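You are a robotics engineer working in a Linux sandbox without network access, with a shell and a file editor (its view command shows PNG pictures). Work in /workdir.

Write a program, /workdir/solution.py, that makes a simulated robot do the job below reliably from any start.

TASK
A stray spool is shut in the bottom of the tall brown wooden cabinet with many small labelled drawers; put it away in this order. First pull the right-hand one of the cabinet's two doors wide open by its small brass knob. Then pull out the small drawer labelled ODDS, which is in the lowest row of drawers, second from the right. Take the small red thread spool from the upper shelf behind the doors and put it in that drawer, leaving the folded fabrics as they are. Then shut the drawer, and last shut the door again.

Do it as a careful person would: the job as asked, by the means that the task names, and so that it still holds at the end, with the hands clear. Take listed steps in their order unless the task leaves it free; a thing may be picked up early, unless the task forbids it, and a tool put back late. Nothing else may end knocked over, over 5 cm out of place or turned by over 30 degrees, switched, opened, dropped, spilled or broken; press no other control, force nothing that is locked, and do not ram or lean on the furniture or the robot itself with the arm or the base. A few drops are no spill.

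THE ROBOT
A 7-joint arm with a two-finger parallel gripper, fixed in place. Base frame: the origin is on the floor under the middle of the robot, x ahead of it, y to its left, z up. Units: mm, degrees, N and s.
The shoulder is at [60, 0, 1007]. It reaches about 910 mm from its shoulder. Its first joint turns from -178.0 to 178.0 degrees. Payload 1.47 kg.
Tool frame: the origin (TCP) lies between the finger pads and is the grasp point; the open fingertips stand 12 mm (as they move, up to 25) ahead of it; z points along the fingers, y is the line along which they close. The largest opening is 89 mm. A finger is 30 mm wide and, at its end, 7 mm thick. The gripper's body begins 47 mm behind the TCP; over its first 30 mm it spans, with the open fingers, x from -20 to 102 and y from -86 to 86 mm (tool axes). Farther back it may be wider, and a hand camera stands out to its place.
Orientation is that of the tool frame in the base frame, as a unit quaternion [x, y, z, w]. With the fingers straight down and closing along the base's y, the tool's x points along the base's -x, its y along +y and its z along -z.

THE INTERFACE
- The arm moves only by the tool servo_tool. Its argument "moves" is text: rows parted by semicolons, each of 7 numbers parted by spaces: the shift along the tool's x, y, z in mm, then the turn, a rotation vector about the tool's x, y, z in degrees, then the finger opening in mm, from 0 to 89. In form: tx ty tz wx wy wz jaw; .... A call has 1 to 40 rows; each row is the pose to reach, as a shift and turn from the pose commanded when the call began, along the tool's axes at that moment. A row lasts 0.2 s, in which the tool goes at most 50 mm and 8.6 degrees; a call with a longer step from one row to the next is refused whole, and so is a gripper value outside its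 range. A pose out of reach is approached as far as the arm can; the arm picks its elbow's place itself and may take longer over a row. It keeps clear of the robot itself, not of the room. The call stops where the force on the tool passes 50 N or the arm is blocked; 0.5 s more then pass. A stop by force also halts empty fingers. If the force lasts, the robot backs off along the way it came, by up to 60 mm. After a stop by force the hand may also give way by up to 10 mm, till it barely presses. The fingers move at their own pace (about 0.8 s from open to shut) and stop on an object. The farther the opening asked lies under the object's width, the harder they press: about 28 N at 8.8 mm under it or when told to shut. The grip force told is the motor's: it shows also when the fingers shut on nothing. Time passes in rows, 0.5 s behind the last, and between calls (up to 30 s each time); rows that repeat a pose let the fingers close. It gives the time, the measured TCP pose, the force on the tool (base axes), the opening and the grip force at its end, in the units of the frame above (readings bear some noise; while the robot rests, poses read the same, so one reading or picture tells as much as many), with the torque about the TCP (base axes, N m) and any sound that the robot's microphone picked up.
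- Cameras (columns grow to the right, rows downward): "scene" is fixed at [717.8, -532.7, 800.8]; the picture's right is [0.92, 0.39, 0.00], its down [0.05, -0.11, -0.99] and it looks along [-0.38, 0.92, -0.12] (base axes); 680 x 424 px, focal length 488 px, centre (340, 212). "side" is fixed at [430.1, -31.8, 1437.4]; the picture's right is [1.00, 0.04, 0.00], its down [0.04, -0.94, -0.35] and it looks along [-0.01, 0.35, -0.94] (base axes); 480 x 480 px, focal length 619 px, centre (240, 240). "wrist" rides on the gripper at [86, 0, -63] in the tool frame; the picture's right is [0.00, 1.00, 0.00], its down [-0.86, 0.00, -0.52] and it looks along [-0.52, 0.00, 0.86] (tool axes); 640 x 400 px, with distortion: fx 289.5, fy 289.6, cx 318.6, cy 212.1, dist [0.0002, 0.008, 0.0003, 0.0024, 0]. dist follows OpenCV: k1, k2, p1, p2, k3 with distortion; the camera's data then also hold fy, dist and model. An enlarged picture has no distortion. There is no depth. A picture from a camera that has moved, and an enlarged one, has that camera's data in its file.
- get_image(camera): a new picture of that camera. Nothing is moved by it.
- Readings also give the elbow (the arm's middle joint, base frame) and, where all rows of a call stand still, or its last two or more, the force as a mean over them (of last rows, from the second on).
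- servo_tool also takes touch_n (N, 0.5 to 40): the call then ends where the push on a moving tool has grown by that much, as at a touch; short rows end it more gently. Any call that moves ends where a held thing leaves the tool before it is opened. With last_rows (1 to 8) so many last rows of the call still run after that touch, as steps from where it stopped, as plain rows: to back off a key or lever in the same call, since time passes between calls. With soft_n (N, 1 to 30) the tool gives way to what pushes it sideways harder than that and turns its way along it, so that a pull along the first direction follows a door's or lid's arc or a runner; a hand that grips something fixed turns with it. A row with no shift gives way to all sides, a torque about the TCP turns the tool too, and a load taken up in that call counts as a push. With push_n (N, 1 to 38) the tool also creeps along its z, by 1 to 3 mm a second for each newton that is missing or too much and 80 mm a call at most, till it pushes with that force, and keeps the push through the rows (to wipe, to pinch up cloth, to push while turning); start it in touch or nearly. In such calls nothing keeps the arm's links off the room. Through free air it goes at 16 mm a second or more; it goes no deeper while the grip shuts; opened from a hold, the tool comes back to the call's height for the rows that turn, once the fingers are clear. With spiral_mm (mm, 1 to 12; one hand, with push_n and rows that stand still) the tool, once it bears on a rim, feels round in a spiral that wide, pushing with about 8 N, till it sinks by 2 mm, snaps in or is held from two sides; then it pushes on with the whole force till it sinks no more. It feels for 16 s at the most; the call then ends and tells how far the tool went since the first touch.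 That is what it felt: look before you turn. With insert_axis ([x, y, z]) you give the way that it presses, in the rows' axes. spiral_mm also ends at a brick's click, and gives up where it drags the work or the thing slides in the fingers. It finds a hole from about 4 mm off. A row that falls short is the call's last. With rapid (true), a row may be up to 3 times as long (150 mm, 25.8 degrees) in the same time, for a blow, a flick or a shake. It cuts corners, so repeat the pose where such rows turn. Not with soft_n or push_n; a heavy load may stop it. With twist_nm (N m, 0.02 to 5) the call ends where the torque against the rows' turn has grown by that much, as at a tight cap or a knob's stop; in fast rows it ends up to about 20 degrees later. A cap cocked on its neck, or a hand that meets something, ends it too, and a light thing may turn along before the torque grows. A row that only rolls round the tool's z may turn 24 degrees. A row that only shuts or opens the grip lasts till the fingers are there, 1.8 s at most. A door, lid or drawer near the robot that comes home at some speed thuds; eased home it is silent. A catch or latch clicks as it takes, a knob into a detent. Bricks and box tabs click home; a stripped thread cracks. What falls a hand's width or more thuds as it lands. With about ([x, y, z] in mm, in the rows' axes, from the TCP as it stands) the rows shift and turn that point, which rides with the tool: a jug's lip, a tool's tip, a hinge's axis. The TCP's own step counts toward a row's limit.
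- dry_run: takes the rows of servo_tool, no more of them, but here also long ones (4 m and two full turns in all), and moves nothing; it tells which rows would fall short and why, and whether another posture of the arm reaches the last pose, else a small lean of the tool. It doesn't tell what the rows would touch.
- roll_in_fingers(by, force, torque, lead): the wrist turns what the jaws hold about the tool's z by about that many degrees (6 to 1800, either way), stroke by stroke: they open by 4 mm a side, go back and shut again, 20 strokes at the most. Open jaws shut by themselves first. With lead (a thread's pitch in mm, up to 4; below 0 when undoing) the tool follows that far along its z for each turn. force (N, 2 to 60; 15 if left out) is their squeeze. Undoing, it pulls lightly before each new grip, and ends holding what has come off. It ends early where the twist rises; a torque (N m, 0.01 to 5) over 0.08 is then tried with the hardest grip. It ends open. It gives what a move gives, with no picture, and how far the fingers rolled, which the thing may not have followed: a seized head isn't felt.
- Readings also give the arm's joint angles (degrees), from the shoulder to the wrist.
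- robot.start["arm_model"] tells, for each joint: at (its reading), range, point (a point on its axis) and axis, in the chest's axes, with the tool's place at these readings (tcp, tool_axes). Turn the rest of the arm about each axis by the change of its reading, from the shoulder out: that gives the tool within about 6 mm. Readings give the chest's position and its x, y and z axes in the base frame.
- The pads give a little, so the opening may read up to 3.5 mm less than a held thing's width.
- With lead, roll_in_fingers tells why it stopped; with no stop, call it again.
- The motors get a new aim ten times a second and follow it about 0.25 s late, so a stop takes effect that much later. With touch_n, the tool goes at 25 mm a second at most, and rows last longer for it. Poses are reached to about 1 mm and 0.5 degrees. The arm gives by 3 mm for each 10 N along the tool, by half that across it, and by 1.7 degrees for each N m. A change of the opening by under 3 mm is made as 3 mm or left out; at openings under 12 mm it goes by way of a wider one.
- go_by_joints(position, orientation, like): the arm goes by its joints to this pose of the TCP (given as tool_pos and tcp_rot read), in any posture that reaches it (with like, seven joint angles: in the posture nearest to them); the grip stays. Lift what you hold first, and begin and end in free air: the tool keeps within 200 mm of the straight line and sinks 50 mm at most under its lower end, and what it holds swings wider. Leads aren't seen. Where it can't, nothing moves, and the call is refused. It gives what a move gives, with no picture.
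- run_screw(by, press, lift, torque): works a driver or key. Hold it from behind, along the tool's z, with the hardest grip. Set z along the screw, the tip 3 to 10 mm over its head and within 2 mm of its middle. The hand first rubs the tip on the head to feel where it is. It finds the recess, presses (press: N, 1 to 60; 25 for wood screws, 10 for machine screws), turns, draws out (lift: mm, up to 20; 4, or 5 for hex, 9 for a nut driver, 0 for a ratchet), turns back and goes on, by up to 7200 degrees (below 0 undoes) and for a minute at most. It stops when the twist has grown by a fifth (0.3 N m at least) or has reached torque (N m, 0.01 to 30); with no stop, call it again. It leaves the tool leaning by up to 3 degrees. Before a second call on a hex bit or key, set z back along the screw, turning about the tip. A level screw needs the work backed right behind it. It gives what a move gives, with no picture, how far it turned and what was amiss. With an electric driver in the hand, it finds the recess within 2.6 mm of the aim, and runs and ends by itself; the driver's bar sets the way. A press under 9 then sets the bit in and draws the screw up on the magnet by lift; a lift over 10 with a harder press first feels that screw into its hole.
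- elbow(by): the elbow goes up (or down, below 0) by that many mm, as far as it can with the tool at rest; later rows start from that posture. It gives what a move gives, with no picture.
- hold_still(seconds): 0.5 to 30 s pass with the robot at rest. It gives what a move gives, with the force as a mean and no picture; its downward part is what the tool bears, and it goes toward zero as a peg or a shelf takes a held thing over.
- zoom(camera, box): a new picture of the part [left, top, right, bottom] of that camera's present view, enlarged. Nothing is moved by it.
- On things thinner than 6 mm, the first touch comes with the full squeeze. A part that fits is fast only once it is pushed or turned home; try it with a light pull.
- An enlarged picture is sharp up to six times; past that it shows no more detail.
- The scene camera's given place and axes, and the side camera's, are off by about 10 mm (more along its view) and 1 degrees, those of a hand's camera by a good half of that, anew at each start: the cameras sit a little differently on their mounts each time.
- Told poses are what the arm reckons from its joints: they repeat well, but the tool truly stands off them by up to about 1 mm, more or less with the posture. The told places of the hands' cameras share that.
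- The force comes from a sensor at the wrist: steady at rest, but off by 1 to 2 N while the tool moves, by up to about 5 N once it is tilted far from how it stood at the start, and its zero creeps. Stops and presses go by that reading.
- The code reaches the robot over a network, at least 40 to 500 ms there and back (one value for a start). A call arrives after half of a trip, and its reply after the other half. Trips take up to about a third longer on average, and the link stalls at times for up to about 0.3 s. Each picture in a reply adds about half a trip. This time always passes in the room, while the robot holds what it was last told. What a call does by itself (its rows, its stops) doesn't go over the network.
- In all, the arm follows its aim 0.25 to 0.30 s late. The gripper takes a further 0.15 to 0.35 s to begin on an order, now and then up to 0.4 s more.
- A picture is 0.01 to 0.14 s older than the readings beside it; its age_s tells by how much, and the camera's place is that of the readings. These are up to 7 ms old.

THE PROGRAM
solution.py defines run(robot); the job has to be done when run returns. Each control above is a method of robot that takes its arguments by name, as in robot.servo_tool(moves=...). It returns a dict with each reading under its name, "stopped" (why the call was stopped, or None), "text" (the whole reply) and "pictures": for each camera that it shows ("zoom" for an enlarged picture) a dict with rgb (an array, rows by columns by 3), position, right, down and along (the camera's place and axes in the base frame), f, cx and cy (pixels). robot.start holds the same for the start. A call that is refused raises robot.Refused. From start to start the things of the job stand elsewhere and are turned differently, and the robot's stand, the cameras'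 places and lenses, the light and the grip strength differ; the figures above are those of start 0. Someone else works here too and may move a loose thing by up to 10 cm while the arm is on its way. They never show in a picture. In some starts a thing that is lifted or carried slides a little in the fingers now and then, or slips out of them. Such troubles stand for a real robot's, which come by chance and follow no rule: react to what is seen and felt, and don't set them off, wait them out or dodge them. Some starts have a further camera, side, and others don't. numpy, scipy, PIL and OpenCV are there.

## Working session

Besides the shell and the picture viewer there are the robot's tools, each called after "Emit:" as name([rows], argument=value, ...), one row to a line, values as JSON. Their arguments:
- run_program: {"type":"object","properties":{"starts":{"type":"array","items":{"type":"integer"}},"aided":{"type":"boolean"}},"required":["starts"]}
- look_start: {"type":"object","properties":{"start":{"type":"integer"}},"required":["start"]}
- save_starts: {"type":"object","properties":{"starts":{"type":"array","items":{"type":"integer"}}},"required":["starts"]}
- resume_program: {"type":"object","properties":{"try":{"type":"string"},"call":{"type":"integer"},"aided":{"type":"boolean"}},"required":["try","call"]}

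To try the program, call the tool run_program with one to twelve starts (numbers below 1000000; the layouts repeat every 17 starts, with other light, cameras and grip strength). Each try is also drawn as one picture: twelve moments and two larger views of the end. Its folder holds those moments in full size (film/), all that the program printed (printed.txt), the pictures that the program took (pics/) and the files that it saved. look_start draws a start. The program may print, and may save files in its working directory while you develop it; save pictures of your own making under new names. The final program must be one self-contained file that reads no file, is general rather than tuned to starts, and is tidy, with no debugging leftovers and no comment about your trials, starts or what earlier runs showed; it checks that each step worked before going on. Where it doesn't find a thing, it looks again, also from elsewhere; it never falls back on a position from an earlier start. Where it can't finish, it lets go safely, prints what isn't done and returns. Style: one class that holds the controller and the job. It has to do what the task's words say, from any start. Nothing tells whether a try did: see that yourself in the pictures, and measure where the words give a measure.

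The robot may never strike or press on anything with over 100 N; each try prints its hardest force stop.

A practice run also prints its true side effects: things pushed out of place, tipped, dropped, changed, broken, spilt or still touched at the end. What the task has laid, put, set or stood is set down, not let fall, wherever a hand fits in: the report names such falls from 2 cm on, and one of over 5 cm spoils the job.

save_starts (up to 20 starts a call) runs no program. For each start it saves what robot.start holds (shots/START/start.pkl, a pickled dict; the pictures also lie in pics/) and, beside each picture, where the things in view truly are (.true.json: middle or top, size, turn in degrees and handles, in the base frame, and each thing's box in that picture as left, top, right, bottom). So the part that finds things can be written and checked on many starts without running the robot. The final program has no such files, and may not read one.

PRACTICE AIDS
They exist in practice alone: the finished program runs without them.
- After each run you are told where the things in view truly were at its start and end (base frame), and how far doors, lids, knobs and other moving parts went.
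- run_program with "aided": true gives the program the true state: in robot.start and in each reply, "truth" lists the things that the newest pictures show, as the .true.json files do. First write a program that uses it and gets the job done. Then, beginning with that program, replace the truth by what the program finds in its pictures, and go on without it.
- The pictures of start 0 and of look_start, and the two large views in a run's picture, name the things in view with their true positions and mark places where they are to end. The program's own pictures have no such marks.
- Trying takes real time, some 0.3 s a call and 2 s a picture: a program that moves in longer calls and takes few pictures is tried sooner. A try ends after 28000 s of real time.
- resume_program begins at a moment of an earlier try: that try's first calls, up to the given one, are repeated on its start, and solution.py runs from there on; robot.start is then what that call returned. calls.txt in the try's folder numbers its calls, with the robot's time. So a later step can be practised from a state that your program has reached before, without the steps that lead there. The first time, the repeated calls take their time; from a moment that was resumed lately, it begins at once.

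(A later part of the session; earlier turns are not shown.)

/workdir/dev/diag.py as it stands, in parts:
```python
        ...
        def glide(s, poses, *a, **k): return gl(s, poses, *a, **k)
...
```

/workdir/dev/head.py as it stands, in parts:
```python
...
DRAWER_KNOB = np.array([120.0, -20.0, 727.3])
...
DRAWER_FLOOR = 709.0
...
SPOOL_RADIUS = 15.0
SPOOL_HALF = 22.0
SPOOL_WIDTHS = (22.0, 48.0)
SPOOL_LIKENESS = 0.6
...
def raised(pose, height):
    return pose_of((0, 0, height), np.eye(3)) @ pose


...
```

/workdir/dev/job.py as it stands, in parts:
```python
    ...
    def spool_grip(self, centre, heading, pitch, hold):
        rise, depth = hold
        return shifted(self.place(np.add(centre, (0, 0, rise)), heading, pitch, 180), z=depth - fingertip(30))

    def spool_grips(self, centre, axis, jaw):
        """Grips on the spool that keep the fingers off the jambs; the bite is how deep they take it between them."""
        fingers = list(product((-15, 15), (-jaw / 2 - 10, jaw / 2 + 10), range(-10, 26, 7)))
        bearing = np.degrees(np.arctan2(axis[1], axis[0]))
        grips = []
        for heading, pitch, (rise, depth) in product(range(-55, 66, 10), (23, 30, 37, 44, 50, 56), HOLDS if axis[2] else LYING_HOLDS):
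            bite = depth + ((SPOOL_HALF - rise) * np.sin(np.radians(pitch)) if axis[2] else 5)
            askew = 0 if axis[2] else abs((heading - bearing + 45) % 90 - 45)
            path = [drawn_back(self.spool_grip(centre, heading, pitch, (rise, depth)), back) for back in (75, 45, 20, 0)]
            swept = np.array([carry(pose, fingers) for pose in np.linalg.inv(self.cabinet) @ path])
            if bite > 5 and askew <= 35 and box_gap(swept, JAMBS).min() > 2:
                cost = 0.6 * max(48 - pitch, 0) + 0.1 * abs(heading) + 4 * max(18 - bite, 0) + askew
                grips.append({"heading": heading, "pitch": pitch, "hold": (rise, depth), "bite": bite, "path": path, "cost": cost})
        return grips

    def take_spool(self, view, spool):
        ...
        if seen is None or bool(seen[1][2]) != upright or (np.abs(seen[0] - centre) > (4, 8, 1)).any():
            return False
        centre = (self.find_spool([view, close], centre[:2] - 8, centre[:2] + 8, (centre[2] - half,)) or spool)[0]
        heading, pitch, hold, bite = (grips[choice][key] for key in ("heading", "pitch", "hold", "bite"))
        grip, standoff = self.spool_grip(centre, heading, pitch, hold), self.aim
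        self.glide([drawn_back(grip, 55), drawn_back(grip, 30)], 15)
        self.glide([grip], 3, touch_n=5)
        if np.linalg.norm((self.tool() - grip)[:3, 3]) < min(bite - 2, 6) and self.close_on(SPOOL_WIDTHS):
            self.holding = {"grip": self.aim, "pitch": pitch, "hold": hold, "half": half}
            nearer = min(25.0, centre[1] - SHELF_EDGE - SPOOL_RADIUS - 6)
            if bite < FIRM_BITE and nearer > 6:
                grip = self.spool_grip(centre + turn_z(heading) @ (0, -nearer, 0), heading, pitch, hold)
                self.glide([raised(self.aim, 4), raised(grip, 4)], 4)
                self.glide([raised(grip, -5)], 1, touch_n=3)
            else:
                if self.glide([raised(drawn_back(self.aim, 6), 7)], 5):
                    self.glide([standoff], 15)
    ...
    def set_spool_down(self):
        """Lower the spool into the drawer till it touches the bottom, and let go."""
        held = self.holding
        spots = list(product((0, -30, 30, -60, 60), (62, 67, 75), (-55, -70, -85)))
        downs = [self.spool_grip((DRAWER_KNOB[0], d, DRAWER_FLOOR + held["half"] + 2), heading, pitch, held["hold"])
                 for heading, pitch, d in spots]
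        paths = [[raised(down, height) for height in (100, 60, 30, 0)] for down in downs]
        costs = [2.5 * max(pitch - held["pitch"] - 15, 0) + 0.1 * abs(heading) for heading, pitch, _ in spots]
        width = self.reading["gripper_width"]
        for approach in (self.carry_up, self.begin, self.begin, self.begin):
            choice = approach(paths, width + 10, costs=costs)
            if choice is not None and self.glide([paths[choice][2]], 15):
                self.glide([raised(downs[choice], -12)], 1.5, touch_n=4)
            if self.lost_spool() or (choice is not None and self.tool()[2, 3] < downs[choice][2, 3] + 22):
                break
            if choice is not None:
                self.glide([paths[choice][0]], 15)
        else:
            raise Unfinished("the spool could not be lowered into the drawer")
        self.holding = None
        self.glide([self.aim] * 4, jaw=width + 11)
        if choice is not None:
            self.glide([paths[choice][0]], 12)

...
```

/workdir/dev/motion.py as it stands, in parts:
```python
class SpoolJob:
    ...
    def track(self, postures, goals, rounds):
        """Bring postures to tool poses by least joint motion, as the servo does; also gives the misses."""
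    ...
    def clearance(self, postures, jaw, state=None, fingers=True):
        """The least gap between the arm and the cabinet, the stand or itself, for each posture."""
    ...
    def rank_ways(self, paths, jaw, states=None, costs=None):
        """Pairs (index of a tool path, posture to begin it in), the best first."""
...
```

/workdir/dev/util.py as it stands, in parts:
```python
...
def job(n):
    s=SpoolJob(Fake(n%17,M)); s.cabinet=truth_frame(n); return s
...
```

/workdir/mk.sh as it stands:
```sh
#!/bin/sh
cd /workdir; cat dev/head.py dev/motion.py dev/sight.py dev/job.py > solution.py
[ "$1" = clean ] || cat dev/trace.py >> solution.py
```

Emit:
run_program(starts=[2,13])

```text
start 2: the program ran to its end; ended at 219 s after 121 calls; force stops 0; side effects: none; picture: runs/023_start2/film.png
truly, at the start (base frame, mm): button cabinet right door middle [300.0, -583.0, 381.0], turned to 0.0 degrees (shut 0.0, open 100.0); odds drawer middle [371.0, -611.0, 728.0], slid to 0.0 (shut 0.0, open 144.0); snaps drawer middle [286.0, -696.0, 898.0], slid to 0.0 (shut 0.0, open 144.0); tabs drawer middle [286.0, -696.0, 813.0], slid to 0.0 (shut 0.0, open 144.0); cream large button drawer middle [286.0, -696.0, 983.0], slid to 0.0 (shut 0.0, open 144.0); thimbles drawer middle [371.0, -611.0, 898.0], slid to 0.0 (shut 0.0, open 144.0); tapes drawer middle [371.0, -611.0, 813.0], slid to 0.0 (shut 0.0, open 144.0); mends drawer middle [286.0, -696.0, 728.0], slid to 0.0 (shut 0.0, open 144.0); beige large button drawer middle [371.0, -611.0, 983.0], slid to 0.0 (shut 0.0, open 144.0); teal large button drawer middle [286.0, -696.0, 1068.0], slid to 0.0 (shut 0.0, open 144.0); green large button drawer middle [371.0, -611.0, 1068.0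], slid to 0.0 (shut 0.0, open 144.0)
truly, at the end (base frame, mm): button cabinet right door middle [78.0, -583.0, 381.0], turned to 96.1 degrees (shut 0.0, open 100.0); odds drawer middle [274.0, -514.0, 728.0], slid to 137.4 (shut 0.0, open 144.0); small plastic thread spool middle [366.0, -579.0, 395.0], turned -36.0 degrees; inside of the odds drawer top [291.0, -531.0, 709.0], turned -135.0 degrees; carded fat quarter middle [417.0, -686.0, 405.0], turned -135.0 degrees; carded fat quarter middle [417.0, -686.0, 388.0], turned -135.0 degrees; carded fat quarter middle [538.0, -566.0, 405.0], turned -135.0 degrees; carded fat quarter middle [538.0, -566.0, 388.0], turned -135.0 degrees; button cabinet left door middle [512.0, -370.0, 381.0], turned to 0.0 degrees (shut 0.0, open 100.0); spares drawer middle [456.0, -526.0, 728.0], slid to 0.0 (shut 0.0, open 144.0); mends drawer middle [286.0, -696.0, 728.0], slid to 0.0 (shut 0.0, open 144.0); carded fat quarter middle [658.0, -445.0, 405.0], turned -135.0 degrees; carded fat quarter middle [658.0, -445.0, 388.0], turned -135.0 degrees; spools drawer middle [540.0, -441.0, 728.0], slid to 0.0 (shut 0.0, open 144.0); tapes drawer middle [371.0, -611.0, 813.0], slid to 0.0 (shut 0.0, open 144.0); chalk drawer middle [456.0, -526.0, 813.0], slid to 0.0 (shut 0.0, open 144.0)
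truly, parts that move: button cabinet right door turns from 0 (shut) to 100 (open) degrees: 0 at the start, 0 to 96.1 on the way, 96.1 at the end; odds drawer slides from 0 (shut) to 144 (open) mm: 0 at the start, 0 to 137.4 on the way, 137.4 at the end; snaps drawer slides from 0 (shut) to 144 (open) mm: 0 at the start, 0 to 0 on the way, 0 at the end; tabs drawer slides from 0 (shut) to 144 (open) mm: 0 at the start, 0 to 0 on the way, 0 at the end; cream large button drawer slides from 0 (shut) to 144 (open) mm: 0 at the start, 0 to 0 on the way, 0 at the end; thimbles drawer slides from 0 (shut) to 144 (open) mm: 0 at the start, 0 to 0 on the way, 0 at the end; tapes drawer slides from 0 (shut) to 144 (open) mm: 0 at the start, 0 to 0 on the way, 0 at the end; mends drawer slides from 0 (shut) to 144 (open) mm: 0 at the start, 0 to 0 on the way, 0 at the end
Stopped, as the spool could not be lowered into the drawer. Not done: put the spool in the drawer; shut the drawer; shut the door; stand clear and check that both are shut.

start 13: the program ran to its end; ended at 397 s after 239 calls; force stops 0; side effects: none; picture: runs/023_start13/film.png
truly, at the start (base frame, mm): button cabinet right door middle [624.0, -200.0, 381.0], turned to 0.0 degrees (shut 0.0, open 100.0); odds drawer middle [694.0, -170.0, 728.0], slid to 0.0 (shut 0.0, open 144.0); white large button drawer middle [694.0, 190.0, 898.0], slid to 0.0 (shut 0.0, open 144.0); bobbins drawer middle [694.0, 190.0, 813.0], slid to 0.0 (shut 0.0, open 144.0); grey large button drawer middle [694.0, 70.0, 898.0], slid to 0.0 (shut 0.0, open 144.0); blanks drawer middle [694.0, 70.0, 813.0], slid to 0.0 (shut 0.0, open 144.0); blue large button drawer middle [694.0, 190.0, 983.0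], slid to 0.0 (shut 0.0, open 144.0); floss drawer middle [694.0, 190.0, 728.0], slid to 0.0 (shut 0.0, open 144.0); purple large button drawer middle [694.0, 70.0, 983.0], slid to 0.0 (shut 0.0, open 144.0); spools drawer middle [694.0, 70.0, 728.0], slid to 0.0 (shut 0.0, open 144.0); pink large button drawer middle [694.0, 190.0, 1068.0], slid to 0.0 (shut 0.0, open 144.0); black large button drawer middle [694.0, -50.0, 898.0], slid to 0.0 (shut 0.0, open 144.0); chalk drawer middle [694.0, -50.0, 813.0], slid to 0.0 (shut 0.0, open 144.0); orange large button drawer middle [694.0, 70.0, 1068.0], slid to 0.0 (shut 0.0, open 144.0); brown large button drawer middle [694.0, -50.0, 983.0], slid to 0.0 (shut 0.0, open 144.0); spares drawer middle [694.0, -50.0, 728.0], slid to 0.0 (shut 0.0, open 144.0)
truly, at the end (base frame, mm): button cabinet right door middle [467.0, -357.0, 381.0], turned to 96.1 degrees (shut 0.0, open 100.0); odds drawer middle [556.0, -170.0, 728.0], slid to 137.8 (shut 0.0, open 144.0); small plastic thread spool middle [666.0, -172.0, 395.0], turned 153.0 degrees; inside of the odds drawer top [581.0, -170.0, 709.0], turned -90.0 degrees; carded fat quarter middle [766.0, -174.0, 405.0], turned -90.0 degrees; carded fat quarter middle [766.0, -174.0, 388.0], turned -90.0 degrees; carded fat quarter middle [766.0, -4.0, 405.0], turned -90.0 degrees; carded fat quarter middle [766.0, -4.0, 388.0], turned -90.0 degrees; button cabinet left door middle [624.0, 100.0, 381.0], turned to 0.0 degrees (shut 0.0, open 100.0); spares drawer middle [694.0, -50.0, 728.0], slid to 0.0 (shut 0.0, open 144.0); mends drawer middle [694.0, -290.0, 728.0], slid to 0.0 (shut 0.0, open 144.0); spools drawer middle [694.0, 70.0, 728.0], slid to 0.0 (shut 0.0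, open 144.0); tapes drawer middle [694.0, -170.0, 813.0], slid to 0.0 (shut 0.0, open 144.0); carded fat quarter middle [766.0, -190.0, 105.0], turned -90.0 degrees; chalk drawer middle [694.0, -50.0, 813.0], slid to 0.0 (shut 0.0, open 144.0); carded fat quarter middle [766.0, -190.0, 88.0], turned -90.0 degrees
truly, parts that move: button cabinet right door turns from 0 (shut) to 100 (open) degrees: 0 at the start, 0 to 96.1 on the way, 96.1 at the end; odds drawer slides from 0 (shut) to 144 (open) mm: 0 at the start, 0 to 137.9 on the way, 137.8 at the end; white large button drawer slides from 0 (shut) to 144 (open) mm: 0 at the start, 0 to 0 on the way, 0 at the end; bobbins drawer slides from 0 (shut) to 144 (open) mm: 0 at the start, 0 to 0 on the way, 0 at the end; grey large button drawer slides from 0 (shut) to 144 (open) mm: 0 at the start, 0 to 0 on the way, 0 at the end; blanks drawer slides from 0 (shut) to 144 (open) mm: 0 at the start, 0 to 0 on the way, 0 at the end; blue large button drawer slides from 0 (shut) to 144 (open) mm: 0 at the start, 0 to 0 on the way, 0 at the end; floss drawer slides from 0 (shut) to 144 (open) mm: 0 at the start, 0 to 0 on the way, 0 at the end
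Stopped, as the spool could not be brought to the drawer. Not done: put the spool in the drawer; shut the drawer; shut the door; stand clear and check that both are shut.
```

```bash
cd /workdir && for s in 2 13; do echo == $s; grep -v " joints OFF" runs/023_start$s/log.txt | cut -c1-200 | sed -n '/DIAG/,$p' | grep -vE "knob_state|work_knob|lead_knob" | awk 'NR<6 || NR>14' | head -48; done
```

```text
== 2
DIAG lay 30 144 17
 117.0 glide pos [115.7  36.3 434.3] h0 p44 F [ 0.2 -0.5 -0.2] w 29.7 q [-54, 97, -16, 60, 145, 30, -12] gap 44  
 120.2 glide pos [115.8  36.2 421.9] h0 p44 F [ 0.2 -0.6  0.2] w 29.7 q [-55, 100, -16, 56, 145, 29, -12] gap 32 stopped in row 10: the force on the tool changed by as much  
 123.2 glide pos [115.8  36.2 421.9] h0 p44 F [ 0.1 -0.6 -0.2] w 65.5 q [-55, 100, -16, 56, 145, 29, -12] gap 31  
 125.1 glide pos [116.   11.1 445.8] h0 p44 F [ 0.3 -0.7 -0.3] w 65.5 q [-54, 90, -15, 72, 148, 34, -18] gap 58  
 152.5 glide pos [ 120.4 -218.9  766.8] h0 p35 F [ 0.3 -0.7 -0.3] w 50.4 q [-70, 14, -20, 153, 126, 50, 17] gap 76  
 165.3 begin 0 pos [ 120.4 -224.2  860.3] h0 p72 F [0.2 0.1 0. ] w 50.4 q [-84, -9, 6, 151, 26, 25, 124] gap 125   fk 0.6
 165.3 search_knob -> None
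 180.8 begin 0 pos [ 135.2 -124.6  564.6] h0 p45 F [ 0.4 -0.5 -0.5] w 50.4 q [-71, 57, -7, 116, 141, 43, 12] gap 27   fk 0.5
 180.8 find_spool [102.4  53.6 395. ] [1.  0.1 0. ] score 0.85
 190.2 glide pos [109.6 -28.3 436.2] h5 p23 F [ 0.6 -0.6 -0.3] w 66.5 q [-64, 95, -12, 80, 152, 68, 14] gap 34  
 190.2 begin 72 pos [109.6 -28.3 436.2] h5 p23 F [ 0.6 -0.6 -0.3] w 66.5 q [-64, 95, -12, 80, 152, 68, 14] gap 34   fk 1.1
 190.2 find_spool [102.4  50.  395. ] [1.  0.1 0. ] score 0.71
 190.2 find_spool [102.4  52.6 395. ] [1.  0.1 0. ] score 0.77
 193.2 glide pos [105.8  12.1 418.9] h5 p23 F [ 0.6 -0.4 -0.2] w 66.5 q [-63, 102, -11, 65, 152, 60, 17] gap 24  
 196.6 glide pos [103.   39.5 406.8] h5 p23 F [ 0.5 -0.4 -0.2] w 66.5 q [-65, 109, -9, 50, 150, 52, 19] gap 20  
 199.3 glide pos [103.1  39.9 407.3] h5 p23 F [ 0.3 -0.4 -0.3] w 45.5 q [-65, 109, -9, 50, 150, 52, 19] gap 20  
 201.3 glide pos [103.6  34.2 416.4] h5 p23 F [ 0.3 -0.3 -0.4] w 45.5 q [-65, 105, -8, 57, 150, 54, 18] gap 17  
 203.5 glide pos [109.9 -28.2 436.7] h5 p23 F [ 0.7 -0.3 -0.5] w 45.5 q [-68, 95, -8, 79, 148, 66, 11] gap 32  
 203.5 take_spool -> True
 203.5 carry_up -> None
 203.5 begin None pos [109.9 -28.2 436.7] h5 p23 F [ 0.7 -0.3 -0.5] w 45.5 q [-68, 95, -8, 79, 148, 66, 11] gap 32   fk 1.1
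 203.5 begin None pos [109.9 -28.2 436.7] h5 p23 F [ 0.7 -0.3 -0.5] w 45.5 q [-68, 95, -8, 79, 148, 66, 11] gap 32   fk 1.1
 203.5 begin None pos [109.9 -28.2 436.7] h5 p23 F [ 0.7 -0.3 -0.5] w 45.5 q [-68, 95, -8, 79, 148, 66, 11] gap 32   fk 1.1
 208.5 begin 0 pos [110.  -29.  441.2] h5 p23 F [ 0.4 -0.5 -0.3] w 45.5 q [-52, 98, -23, 82, 162, 73, 23] gap 46   fk 0.9
 212.7 glide pos [102.9  39.2 414.1] h5 p23 F [ 0.4 -0.3 -0.3] w 45.5 q [-63, 107, -11, 54, 152, 54, 19] gap 16  
 215.1 glide pos [102.8  39.6 407.4] h5 p23 F [ 0.4 -0.4  0.4] w 45.3 q [-63, 109, -11, 51, 152, 53, 20] gap 20 stopped in row 7: the force on the tool changed by as much a 
 216.9 glide pos [102.8  39.6 407.4] h5 p23 F [ 0.4 -0.1 -0.3] w 56.4 q [-63, 109, -11, 51, 152, 53, 20] gap 20  
 218.9 glide pos [107.4 -15.9 431. ] h5 p23 F [ 0.6 -0.3 -0.5] w 56.4 q [-65, 97, -10, 76, 151, 65, 14] gap 29  
== 13
DIAG lay 30 144 111
 142.9 glide pos [100.8  34.5 432.5] h0 p37 F [-0.3 -0.2 -0.1] w 30.8 q [-32, 93, 15, 71, 151, 32, 42] gap 39  
 145.7 glide pos [100.   34.5 420.5] h0 p37 F [-0.1  0.1  0.5] w 30.8 q [-31, 96, 15, 68, 150, 32, 43] gap 28 stopped in row 10: the force on the tool changed by as much  
 148.6 glide pos [100.7  35.  420.7] h0 p37 F [0.7 0.8 2.9] w 66.5 q [-31, 96, 15, 68, 150, 32, 43] gap 26  
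 150.4 glide pos [100.6   6.6 441.8] h0 p37 F [ 0.1  0.3 -0.1] w 66.5 q [-35, 89, 15, 81, 152, 37, 39] gap 43  
 174.7 glide pos [ 120.6 -217.7  768.1] h-0 p35 F [-0.1  0.3  0. ] w 50.5 q [-44, 8, 2, 160, 133, 46, 10] gap 75  
 181.1 begin 0 pos [ 135.8 -124.3  564.7] h0 p45 F [-0.2  0.3  0.2] w 50.5 q [-32, 55, 1, 123, 148, 43, 1] gap 25   fk 1.3
 181.1 find_spool [119.4  47.8 395. ] [-0.8  0.6  0. ] score 0.84
 199.4 glide pos [ 99.9 -27.3 444.4] h-15 p50 F [-0.4  0.2  0. ] w 66.5 q [-38, 99, 26, 91, 5, -46, 140] gap 29  
 199.4 begin 84 pos [ 99.9 -27.3 444.4] h-15 p50 F [-0.4  0.2  0. ] w 66.5 q [-38, 99, 26, 91, 5, -46, 140] gap 29   fk 0.2
 199.4 find_spool [118.4  48.4 395. ] [-0.9  0.5  0. ] score 0.82
 199.4 find_spool [118.8  49.2 395. ] [-0.9  0.5  0. ] score 0.82
 202.0 glide pos [109.1  14.  425.1] h-15 p50 F [-0.   0.2 -0.2] w 66.5 q [-33, 104, 26, 76, 8, -38, 139] gap 17  
 205.0 glide pos [116.   40.8 412.2] h-15 p50 F [-0.2 -0.   0. ] w 66.5 q [-29, 109, 26, 63, 10, -31, 139] gap 14  
 207.4 glide pos [116.3  40.4 412.3] h-15 p50 F [-0.1  0.2 -0.3] w 50.8 q [-29, 109, 26, 64, 10, -31, 139] gap 14  
 209.8 glide pos [116.3  40.4 412.3] h-15 p50 F [-0.1  0.2 -0.1] w 66.0 q [-29, 109, 26, 64, 10, -31, 139] gap 13  
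 212.2 glide pos [ 99.6 -26.8 444.7] h-15 p50 F [-0.3  0.2  0.1] w 66.0 q [-37, 99, 25, 91, 5, -46, 141] gap 29  
 212.2 take_spool -> False
 214.0 glide pos [ 99.7 -26.7 444.7] h-15 p50 F [-0.2 -0.   0.1] w 50.0 q [-37, 99, 25, 91, 5, -46, 141] gap 28  
 219.4 begin 0 pos [ 135.6 -125.2  565.5] h-0 p45 F [-0.3  0.3  0. ] w 50.0 q [-60, 76, 18, 127, -25, -51, 141] gap 26   fk 0.9
 219.4 find_spool [118.6  47.8 395. ] [-0.8  0.5  0. ] score 0.82
 227.5 glide pos [ 98.5 -26.6 444.4] h-15 p50 F [-0.3  0.1  0.1] w 66.0 q [-36, 98, 24, 91, 5, -46, 144] gap 29  
 227.5 begin 84 pos [ 98.5 -26.6 444.4] h-15 p50 F [-0.3  0.1  0.1] w 66.0 q [-36, 98, 24, 91, 5, -46, 144] gap 29   fk 0.1
 227.5 find_spool [118.   48.6 395. ] [-0.9  0.5  0. ] score 0.82
 227.5 find_spool [118.2  48.4 395. ] [-0.8  0.5  0. ] score 0.81
 229.9 glide pos [109.9  12.6 425.1] h-15 p50 F [-0.   0.1  0.2] w 66.0 q [-32, 104, 24, 76, 7, -38, 142] gap 18  
 232.9 glide pos [116.7  39.3 412.5] h-15 p50 F [-0.2  0.3  0.3] w 66.0 q [-28, 108, 24, 64, 9, -31, 142] gap 14  
 234.8 glide pos [117.1  39.1 412.7] h-15 p50 F [-0.4 -0.   0.2] w 50.5 q [-28, 108, 24, 64, 10, -31, 142] gap 14  
 237.3 glide pos [117.1  39.2 412.7] h-15 p50 F [-0.2 -0.   0.1] w 65.5 q [-28, 108, 24, 64, 10, -31, 142] gap 14  
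 239.5 glide pos [ 98.4 -27.1 444.1] h-15 p50 F [-0.3  0.3  0.2] w 65.5 q [-37, 99, 25, 91, 5, -46, 141] gap 29  
 239.5 take_spool -> False
 241.3 glide pos [ 98.5 -26.9 444.2] h-15 p50 F [-0.2  0.3  0.1] w 49.5 q [-37, 99, 25, 91, 5, -46, 141] gap 29  
 245.6 begin 0 pos [ 134.8 -125.   565.3] h-0 p45 F [-0.2  0.1 -0.1] w 49.5 q [-60, 76, 18, 127, -25, -52, 141] gap 25   fk 1.0
 245.6 find_spool [120.4  48.  395. ] [-0.9  0.5  0. ] score 0.80
 252.8 glide pos [100.3 -26.5 444.2] h-15 p50 F [-0.9  0.3  0.1] w 65.5 q [-38, 99, 25, 91, 5, -46, 141] gap 29  
 252.8 begin 84 pos [100.3 -26.5 444.2] h-15 p50 F [-0.9  0.3  0.1] w 65.5 q [-38, 99, 25, 91, 5, -46, 141] gap 29   fk 0.4
 252.8 find_spool [118.4  49.  395. ] [-0.9  0.4  0. ] score 0.79
 252.8 find_spool [119.8  49.  395. ] [-0.9  0.5  0. ] score 0.78
 255.3 glide pos [110.3  13.4 424.6] h-15 p50 F [-0.6  0.2  0. ] w 65.5 q [-33, 104, 26, 76, 7, -38, 140] gap 17  
 258.3 glide pos [117.7  40.2 412. ] h-15 p50 F [-0.5  0.2  0.4] w 65.5 q [-29, 109, 26, 64, 10, -31, 139] gap 13  
 260.4 glide pos [117.2  40.2 412.5] h-15 p50 F [-0.7  0.2  0.3] w 50.5 q [-29, 109, 26, 64, 10, -31, 139] gap 13  
 262.8 glide pos [117.2  40.2 412.6] h-15 p50 F [-0.7  0.1  0.2] w 65.5 q [-29, 109, 26, 64, 10, -31, 139] gap 13  
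 265.1 glide pos [100.2 -26.3 444.8] h-15 p50 F [-0.3  0.3 -0.1] w 65.5 q [-38, 100, 27, 91, 6, -46, 139] gap 28  
 265.1 take_spool -> False
 267.1 glide pos [100.3 -26.2 444.6] h-15 p50 F [-0.3  0.3 -0.1] w 49.5 q [-38, 100, 27, 91, 6, -46, 139] gap 28  
 271.4 begin 0 pos [ 135.4 -125.2  565.4] h0 p45 F [-0.4  0.2  0.2] w 49.5 q [-64, 78, 22, 128, -23, -49, 135] gap 26   fk 0.6
 271.4 find_spool [120.  48. 395.] [-0.9  0.5  0. ] score 0.82
 278.3 glide pos [100.  -26.7 444.3] h-15 p50 F [-0.4 -0.1  0. ] w 65.5 q [-32, 97, 19, 91, 3, -46, 151] gap 29  
```

```bash
cd /workdir && cat dev/util.py dev/fake.py dev/t_carry2.py; sed -n 1,25p dev/t_carry3.py
```

```text
import sys,time,glob,json,cv2,numpy as np; sys.path.insert(0,'/workdir/dev'); sys.path.insert(0,'/workdir')
import solution as M
from solution import *
from fake import Fake
np.set_printoptions(precision=1,suppress=True,linewidth=200)
def load(f):
    c=json.load(open(f[:-4]+'.json')); c['rgb']=cv2.imread(f)[:,:,::-1].copy(); return c
def truth_frame(n):
    L={0:(666,50,45),1:(666,50,45),2:(616,50,-45),3:(616,100,45),4:(666,50,45),5:(666,100,45),6:(666,-250,0),7:(616,50,45),8:(666,-50,45),9:(666,-350,0),10:(666,0,45),11:(666,100,45),12:(666,-50,45),13:(616,50,0),14:(666,50,45),15:(666,-50,45),16:(666,50,45)}
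    d,u,yaw=L[n%17]; R=turn_z(yaw-90); return pose_of(R@(u,d,0),R)
def job(n):
    s=SpoolJob(Fake(n%17,M)); s.cabinet=truth_frame(n); return s
def err(T,n):
    E=np.linalg.inv(truth_frame(n))@T; return np.array([*carry(E,(80,0,0))[:2]-(80,0),np.degrees(np.arctan2(E[1,0],E[0,0]))])
"""Kinematic stand-in for the robot, for offline checks of the planner."""
import pickle,json,time,numpy as np
from scipy.spatial.transform import Rotation
class Fake:
    class Refused(Exception): pass
    def __init__(f,n,M):
        f.M=M; f.start=pickle.load(open(f'/workdir/shots/{n}/start.pkl','rb'))
        f.start['truth']=[t for c in f.start['pictures'] for t in json.load(open(f'/workdir/shots/{n}/pics/000_{c}.true.json'))['things']]
        f.k=M.SpoolJob(f); f.q=np.array(f.start['joint angles'],float); f.w=89; f.t=0; f.hops=0
    def rd(f):
        T=f.k.tool_at(f.q)[0]
        return {'time_s':round(f.t,1),'tool_pos':T[:3,3],'tcp_rot':Rotation.from_matrix(T[:3,:3]).as_quat(),'ft_force':[0,0,0],'gripper_width':f.w,'joint angles':[round(float(v),1) for v in f.q],'stopped':None,'text':''}
    def go_by_joints(f,position,orientation,like):
        f.t+=1+np.abs(f.q-like).max()/50; f.hops+=1; f.q=np.array(like); return f.rd()
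    def servo_tool(f,moves,**k):
        T=f.k.tool_at(f.q)[0]
        for r in moves.split(';'):
            v=np.array(r.split(),float); f.w=max(v[6],24); f.t+=.2
            f.q=f.k.track(f.q[None],(T@f.M.pose_of(v[:3],Rotation.from_rotvec(v[3:6],degrees=True).as_matrix()))[None],3)[0][0]
        f.t+=.7; return f.rd()
    def get_image(f,camera): return f.rd()
src=open('/workdir/dev/t_carry.py').read().split("if __name__")[0]; exec(src)
for n,q,p in cases:
    s=setup(n,q,p); log=[]
    g=s.glide
    def gl(poses,*a,**k):
        r=g(poses,*a,**k); s.reading['gripper_width']=30; log.append([carry(np.linalg.inv(s.cabinet),P[:3,3]).round() .tolist() for P in poses]); return r
    s.glide=gl; t=time.process_time(); s.set_spool_down(); print(n,'%.1fs'%(time.process_time()-t),s.robot.hops,log[0],s.posture())
exec(open('/workdir/dev/util.py').read())
from multiprocessing import Pool
SP={0:(114,59),1:(146,61),2:(112,47),3:(111,43),4:(135,42),5:(147,40),6:(128,43),7:(129,42),8:(130,74),9:(130,40),10:(115,61),11:(129,43),12:(129,42),13:(112,62),14:(142,61),15:(147,55),16:(124,41)}
def one(a):
    n,seed=a; s=job(n); s.random=np.random.default_rng(seed); s.state={'door':96.,'drawer':138.}; rg=np.random.default_rng(seed+n)
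    c=np.r_[np.add(SP[n],rg.normal(0,1.5,2)),402.]
    w=s.rank_ways([[s.place((135,-125,565),0,45,180)]],50.); s.robot.q=w[rg.integers(min(len(w),20))][1]; s.reading=s.robot.rd()
    G=s.spool_grips(c,np.array([0,0,1.]),50.); w=s.rank_ways([g['path'] for g in G],50.,costs=[g['cost'] for g in G])
    if not w: return '%d none'%n
    g=G[w[0][0]]; s.robot.q=w[0][1]; s.reading=s.robot.rd(); s.aim=s.tool(); s.holding={'pitch':g['pitch'],'hold':g['hold'],'half':22.}
    rp=s.rate_paths; M_=[]
    def r(*a,**k):
        m=rp(*a,**k)
        if 'calm' in k: M_.append(m); raise StopIteration
        return m
    s.rate_paths=r
    try: s.set_spool_down()
    except StopIteration: pass
    return '%d h%d p%d b%.0f q%s best %.0f'%(n,g['heading'],g['pitch'],g['bite'],w[0][1].round().astype(int).tolist(),M_[0].max())
if __name__=='__main__':
    with Pool(2) as P: print('\n'.join(P.map(one,[(n,k) for n in range(17) for k in (1,2)])))
```

```bash
cd /workdir && ./mk.sh clean && cat > dev/t_lying.py <<'EOF'
exec(open('/workdir/dev/util.py').read())
from collections import Counter
for n in (2,13,9):
  s=job(n); s.state={'door':96.,'drawer':138.}
  s.holding={}
  for half,hold,jaw in ((22,(8,11),40),(15,(6,10),40),(15,(6,10),52),(15,(6,10),56),(15,(6,6),52),(15,(6,6),56),(15,(5,2),56),(15,(6,10),61)):
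    for lift in (0,12):
      spots=list(product((0,-30,30,-60,60),(62,67,75),(-55,-70,-85)))
      downs=[s.spool_grip((DRAWER_KNOB[0],d,DRAWER_FLOOR+half+2+lift),h,p,hold) for h,p,d in spots]
      paths=[[raised(d,x) for x in (100,60,30,0)] for d in downs]
      w=s.rank_ways(paths,jaw)
      ok=sorted({spots[i] for i,_ in w})
      print(n,half,hold,jaw,lift,len(ok),spots[w[0][0]] if w else '', 'gap %.0f'%s.clearance(s.track(w[0][1][None],paths[w[0][0]][-1][None],20)[0],jaw,fingers=False)[0] if w else '')
  break
EOF
OMP_NUM_THREADS=1 python dev/t_lying.py
```

```text
2 22 (8, 11) 40 0 22 (0, 75, -85) gap 10
2 22 (8, 11) 40 12 32 (30, 75, -70) gap 17
2 15 (6, 10) 40 0 11 (30, 75, -70) gap 6
2 15 (6, 10) 40 12 26 (0, 75, -85) gap 12
2 15 (6, 10) 52 0 0  
2 15 (6, 10) 52 12 24 (30, 75, -70) gap 9
2 15 (6, 10) 56 0 0  
2 15 (6, 10) 56 12 22 (30, 75, -70) gap 8
2 15 (6, 6) 52 0 10 (0, 75, -85) gap 4
2 15 (6, 6) 52 12 26 (30, 75, -70) gap 12
2 15 (6, 6) 56 0 2 (0, 75, -85) gap 2
2 15 (6, 6) 56 12 26 (30, 75, -70) gap 11
2 15 (5, 2) 56 0 10 (0, 75, -85) gap 4
2 15 (5, 2) 56 12 31 (30, 75, -70) gap 14
2 15 (6, 10) 61 0 0  
2 15 (6, 10) 61 12 20 (30, 75, -70) gap 8
```

```bash
cd /workdir && python - <<'EOF'
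p='dev/head.py'; s=open(p).read()
s=s.replace("SPOOL_WIDTHS = (22.0, 48.0)","SPOOL_WIDTHS = (22.0, 55.0)"); open(p,'w').write(s)
p='dev/job.py'; s=open(p).read()
s=s.replace('''"hold": hold, "half": half}''','''"hold": hold, "upright": upright}''')
s=s.replace('''        spots = list(product((0, -30, 30, -60, 60), (62, 67, 75), (-55, -70, -85)))
        downs = [self.spool_grip((DRAWER_KNOB[0], d, DRAWER_FLOOR + held["half"] + 2), heading, pitch, held["hold"])
                 for heading, pitch, d in spots]
''','''        hover = DRAWER_FLOOR + (SPOOL_HALF + 2 if held["upright"] else SPOOL_RADIUS + 14)
        spots = list(product((0, -30, 30, -60, 60), (62, 67, 75), (-55, -70, -85)))
        downs = [self.spool_grip((DRAWER_KNOB[0], d, hover), heading, pitch, held["hold"]) for heading, pitch, d in spots]
''')
s=s.replace("self.glide([raised(downs[choice], -12)], 1.5, touch_n=4)","self.glide([raised(downs[choice], -22)], 1.5, touch_n=4)")
s=s.replace("self.glide([self.aim] * 4, jaw=width + 11)",'self.glide([self.aim] * 4, jaw=width + (11 if held["upright"] else 7))')
s=s.replace("+ 4 * max(18 - bite, 0) + askew","+ 4 * max(18 - bite, 0) + 1.5 * askew")
open(p,'w').write(s)
EOF
./mk.sh && cat dev/diag.py >> solution.py && echo "_diag(['lay'])" >> solution.py && python -c "import ast;ast.parse(open('solution.py').read())"
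```

```text
(no output)
```

Emit:
run_program(starts=[2,13,9])

```text
start 2: the program ran to its end; ended at 337 s after 183 calls; force stops 0; side effects: none; picture: runs/024_start2/film.png
truly, at the start (base frame, mm): button cabinet right door middle [300.0, -583.0, 381.0], turned to 0.0 degrees (shut 0.0, open 100.0); odds drawer middle [371.0, -611.0, 728.0], slid to 0.0 (shut 0.0, open 144.0); snaps drawer middle [286.0, -696.0, 898.0], slid to 0.0 (shut 0.0, open 144.0); tabs drawer middle [286.0, -696.0, 813.0], slid to 0.0 (shut 0.0, open 144.0); cream large button drawer middle [286.0, -696.0, 983.0], slid to 0.0 (shut 0.0, open 144.0); thimbles drawer middle [371.0, -611.0, 898.0], slid to 0.0 (shut 0.0, open 144.0); tapes drawer middle [371.0, -611.0, 813.0], slid to 0.0 (shut 0.0, open 144.0); mends drawer middle [286.0, -696.0, 728.0], slid to 0.0 (shut 0.0, open 144.0); beige large button drawer middle [371.0, -611.0, 983.0], slid to 0.0 (shut 0.0, open 144.0); teal large button drawer middle [286.0, -696.0, 1068.0], slid to 0.0 (shut 0.0, open 144.0); green large button drawer middle [371.0, -611.0, 1068.0], slid to 0.0 (shut 0.0, open 144.0)
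truly, at the end (base frame, mm): button cabinet right door middle [300.0, -583.0, 381.0], turned to 0.0 degrees (shut 0.0, open 100.0); odds drawer middle [371.0, -611.0, 728.0], slid to -0.0 (shut 0.0, open 144.0); chalk drawer middle [456.0, -526.0, 813.0], slid to 0.0 (shut 0.0, open 144.0); black large button drawer middle [456.0, -526.0, 898.0], slid to 0.0 (shut 0.0, open 144.0); tapes drawer middle [371.0, -611.0, 813.0], slid to 0.0 (shut 0.0, open 144.0); thimbles drawer middle [371.0, -611.0, 898.0], slid to 0.0 (shut 0.0, open 144.0); spares drawer middle [456.0, -526.0, 728.0], slid to 0.0 (shut 0.0, open 144.0); brown large button drawer middle [456.0, -526.0, 983.0], slid to 0.0 (shut 0.0, open 144.0); blanks drawer middle [540.0, -441.0, 813.0], slid to 0.0 (shut 0.0, open 144.0); grey large button drawer middle [540.0, -441.0, 898.0], slid to 0.0 (shut 0.0, open 144.0); beige large button drawer middle [371.0, -611.0, 983.0], slid to 0.0 (shut 0.0, open 144.0); spools drawer middle [540.0, -441.0, 728.0], slid to 0.0 (shut 0.0, open 144.0); purple large button drawer middle [540.0, -441.0, 983.0], slid to 0.0 (shut 0.0, open 144.0); yellow large button drawer middle [456.0, -526.0, 1068.0], slid to 0.0 (shut 0.0, open 144.0); tabs drawer middle [286.0, -696.0, 813.0], slid to 0.0 (shut 0.0, open 144.0); snaps drawer middle [286.0, -696.0, 898.0], slid to 0.0 (shut 0.0, open 144.0)
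truly, parts that move: button cabinet right door turns from 0 (shut) to 100 (open) degrees: 0 at the start, 0 to 95.9 on the way, 0 at the end; odds drawer slides from 0 (shut) to 144 (open) mm: 0 at the start, 0 to 138 on the way, -0 at the end; snaps drawer slides from 0 (shut) to 144 (open) mm: 0 at the start, 0 to 0 on the way, 0 at the end; tabs drawer slides from 0 (shut) to 144 (open) mm: 0 at the start, 0 to 0 on the way, 0 at the end; cream large button drawer slides from 0 (shut) to 144 (open) mm: 0 at the start, 0 to 0 on the way, 0 at the end; thimbles drawer slides from 0 (shut) to 144 (open) mm: 0 at the start, 0 to 0 on the way, 0 at the end; tapes drawer slides from 0 (shut) to 144 (open) mm: 0 at the start, 0 to 0 on the way, 0 at the end; mends drawer slides from 0 (shut) to 144 (open) mm: 0 at the start, 0 to 0 on the way, 0 at the end
The spool is in the drawer ODDS; the drawer and the door are shut.

start 13: the program ran to its end; ended at 341 s after 204 calls; force stops 0; side effects: none; picture: runs/024_start13/film.png
truly, at the start (base frame, mm): button cabinet right door middle [624.0, -200.0, 381.0], turned to 0.0 degrees (shut 0.0, open 100.0); odds drawer middle [694.0, -170.0, 728.0], slid to 0.0 (shut 0.0, open 144.0); white large button drawer middle [694.0, 190.0, 898.0], slid to 0.0 (shut 0.0, open 144.0); bobbins drawer middle [694.0, 190.0, 813.0], slid to 0.0 (shut 0.0, open 144.0); grey large button drawer middle [694.0, 70.0, 898.0], slid to 0.0 (shut 0.0, open 144.0); blanks drawer middle [694.0, 70.0, 813.0], slid to 0.0 (shut 0.0, open 144.0); blue large button drawer middle [694.0, 190.0, 983.0], slid to 0.0 (shut 0.0, open 144.0); floss drawer middle [694.0, 190.0, 728.0], slid to 0.0 (shut 0.0, open 144.0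); purple large button drawer middle [694.0, 70.0, 983.0], slid to 0.0 (shut 0.0, open 144.0); spools drawer middle [694.0, 70.0, 728.0], slid to 0.0 (shut 0.0, open 144.0); pink large button drawer middle [694.0, 190.0, 1068.0], slid to 0.0 (shut 0.0, open 144.0); black large button drawer middle [694.0, -50.0, 898.0], slid to 0.0 (shut 0.0, open 144.0); chalk drawer middle [694.0, -50.0, 813.0], slid to 0.0 (shut 0.0, open 144.0); orange large button drawer middle [694.0, 70.0, 1068.0], slid to 0.0 (shut 0.0, open 144.0); brown large button drawer middle [694.0, -50.0, 983.0], slid to 0.0 (shut 0.0, open 144.0); spares drawer middle [694.0, -50.0, 728.0], slid to 0.0 (shut 0.0, open 144.0)
truly, at the end (base frame, mm): button cabinet right door middle [624.0, -200.0, 381.0], turned to 0.0 degrees (shut 0.0, open 100.0); odds drawer middle [694.0, -170.0, 728.0], slid to 0.0 (shut 0.0, open 144.0); chalk drawer middle [694.0, -50.0, 813.0], slid to 0.0 (shut 0.0, open 144.0); black large button drawer middle [694.0, -50.0, 898.0], slid to 0.0 (shut 0.0, open 144.0); tapes drawer middle [694.0, -170.0, 813.0], slid to 0.0 (shut 0.0, open 144.0); thimbles drawer middle [694.0, -170.0, 898.0], slid to 0.0 (shut 0.0, open 144.0); spares drawer middle [694.0, -50.0, 728.0], slid to 0.0 (shut 0.0, open 144.0); brown large button drawer middle [694.0, -50.0, 983.0], slid to 0.0 (shut 0.0, open 144.0); blanks drawer middle [694.0, 70.0, 813.0], slid to 0.0 (shut 0.0, open 144.0); grey large button drawer middle [694.0, 70.0, 898.0], slid to 0.0 (shut 0.0, open 144.0); beige large button drawer middle [694.0, -170.0, 983.0], slid to 0.0 (shut 0.0, open 144.0); spools drawer middle [694.0, 70.0, 728.0], slid to 0.0 (shut 0.0, open 144.0); purple large button drawer middle [694.0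, 70.0, 983.0], slid to 0.0 (shut 0.0, open 144.0); yellow large button drawer middle [694.0, -50.0, 1068.0], slid to 0.0 (shut 0.0, open 144.0); tabs drawer middle [694.0, -290.0, 813.0], slid to 0.0 (shut 0.0, open 144.0); snaps drawer middle [694.0, -290.0, 898.0], slid to 0.0 (shut 0.0, open 144.0)
truly, parts that move: button cabinet right door turns from 0 (shut) to 100 (open) degrees: 0 at the start, 0 to 96.1 on the way, 0 at the end; odds drawer slides from 0 (shut) to 144 (open) mm: 0 at the start, 0 to 137.9 on the way, 0 at the end; white large button drawer slides from 0 (shut) to 144 (open) mm: 0 at the start, 0 to 0 on the way, 0 at the end; bobbins drawer slides from 0 (shut) to 144 (open) mm: 0 at the start, 0 to 0 on the way, 0 at the end; grey large button drawer slides from 0 (shut) to 144 (open) mm: 0 at the start, 0 to 0 on the way, 0 at the end; blanks drawer slides from 0 (shut) to 144 (open) mm: 0 at the start, 0 to 0 on the way, 0 at the end; blue large button drawer slides from 0 (shut) to 144 (open) mm: 0 at the start, 0 to 0 on the way, 0 at the end; floss drawer slides from 0 (shut) to 144 (open) mm: 0 at the start, 0 to 0 on the way, 0 at the end
The spool is in the drawer ODDS; the drawer and the door are shut.

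start 9: the program ran to its end; ended at 266 s after 185 calls; force stops 0; side effects: none; picture: runs/024_start9/film.png
truly, at the start (base frame, mm): button cabinet right door middle [674.0, 200.0, 381.0], turned to 0.0 degrees (shut 0.0, open 100.0); odds drawer middle [744.0, 230.0, 728.0], slid to 0.0 (shut 0.0, open 144.0)
truly, at the end (base frame, mm): button cabinet right door middle [674.0, 200.0, 381.0], turned to 0.0 degrees (shut 0.0, open 100.0); odds drawer middle [744.0, 230.0, 728.0], slid to 0.0 (shut 0.0, open 144.0); chalk drawer middle [744.0, 350.0, 813.0], slid to 0.0 (shut 0.0, open 144.0); black large button drawer middle [744.0, 350.0, 898.0], slid to 0.0 (shut 0.0, open 144.0); tapes drawer middle [744.0, 230.0, 813.0], slid to 0.0 (shut 0.0, open 144.0); thimbles drawer middle [744.0, 230.0, 898.0], slid to 0.0 (shut 0.0, open 144.0); spares drawer middle [744.0, 350.0, 728.0], slid to 0.0 (shut 0.0, open 144.0); brown large button drawer middle [744.0, 350.0, 983.0], slid to 0.0 (shut 0.0, open 144.0); blanks drawer middle [744.0, 470.0, 813.0], slid to 0.0 (shut 0.0, open 144.0); grey large button drawer middle [744.0, 470.0, 898.0], slid to 0.0 (shut 0.0, open 144.0); beige large button drawer middle [744.0, 230.0, 983.0], slid to 0.0 (shut 0.0, open 144.0); spools drawer middle [744.0, 470.0, 728.0], slid to 0.0 (shut 0.0, open 144.0); purple large button drawer middle [744.0, 470.0, 983.0], slid to 0.0 (shut 0.0, open 144.0); yellow large button drawer middle [744.0, 350.0, 1068.0], slid to 0.0 (shut 0.0, open 144.0); tabs drawer middle [744.0, 110.0, 813.0], slid to 0.0 (shut 0.0, open 144.0); snaps drawer middle [744.0, 110.0, 898.0], slid to 0.0 (shut 0.0, open 144.0)
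truly, parts that move: button cabinet right door turns from 0 (shut) to 100 (open) degrees: 0 at the start, 0 to 95.8 on the way, 0 at the end; odds drawer slides from 0 (shut) to 144 (open) mm: 0 at the start, 0 to 137.7 on the way, 0 at the end; black large button drawer slides from 0 (shut) to 144 (open) mm: 0 at the start, 0 to 0 on the way, 0 at the end; chalk drawer slides from 0 (shut) to 144 (open) mm: 0 at the start, 0 to 0 on the way, 0 at the end; thimbles drawer slides from 0 (shut) to 144 (open) mm: 0 at the start, 0 to 0 on the way, 0 at the end; brown large button drawer slides from 0 (shut) to 144 (open) mm: 0 at the start, 0 to 0 on the way, 0 at the end; tapes drawer slides from 0 (shut) to 144 (open) mm: 0 at the start, 0 to 0 on the way, 0 at the end; grey large button drawer slides from 0 (shut) to 144 (open) mm: 0 at the start, 0 to 0 on the way, 0 at the end
The spool is in the drawer ODDS; the drawer and the door are shut.
```

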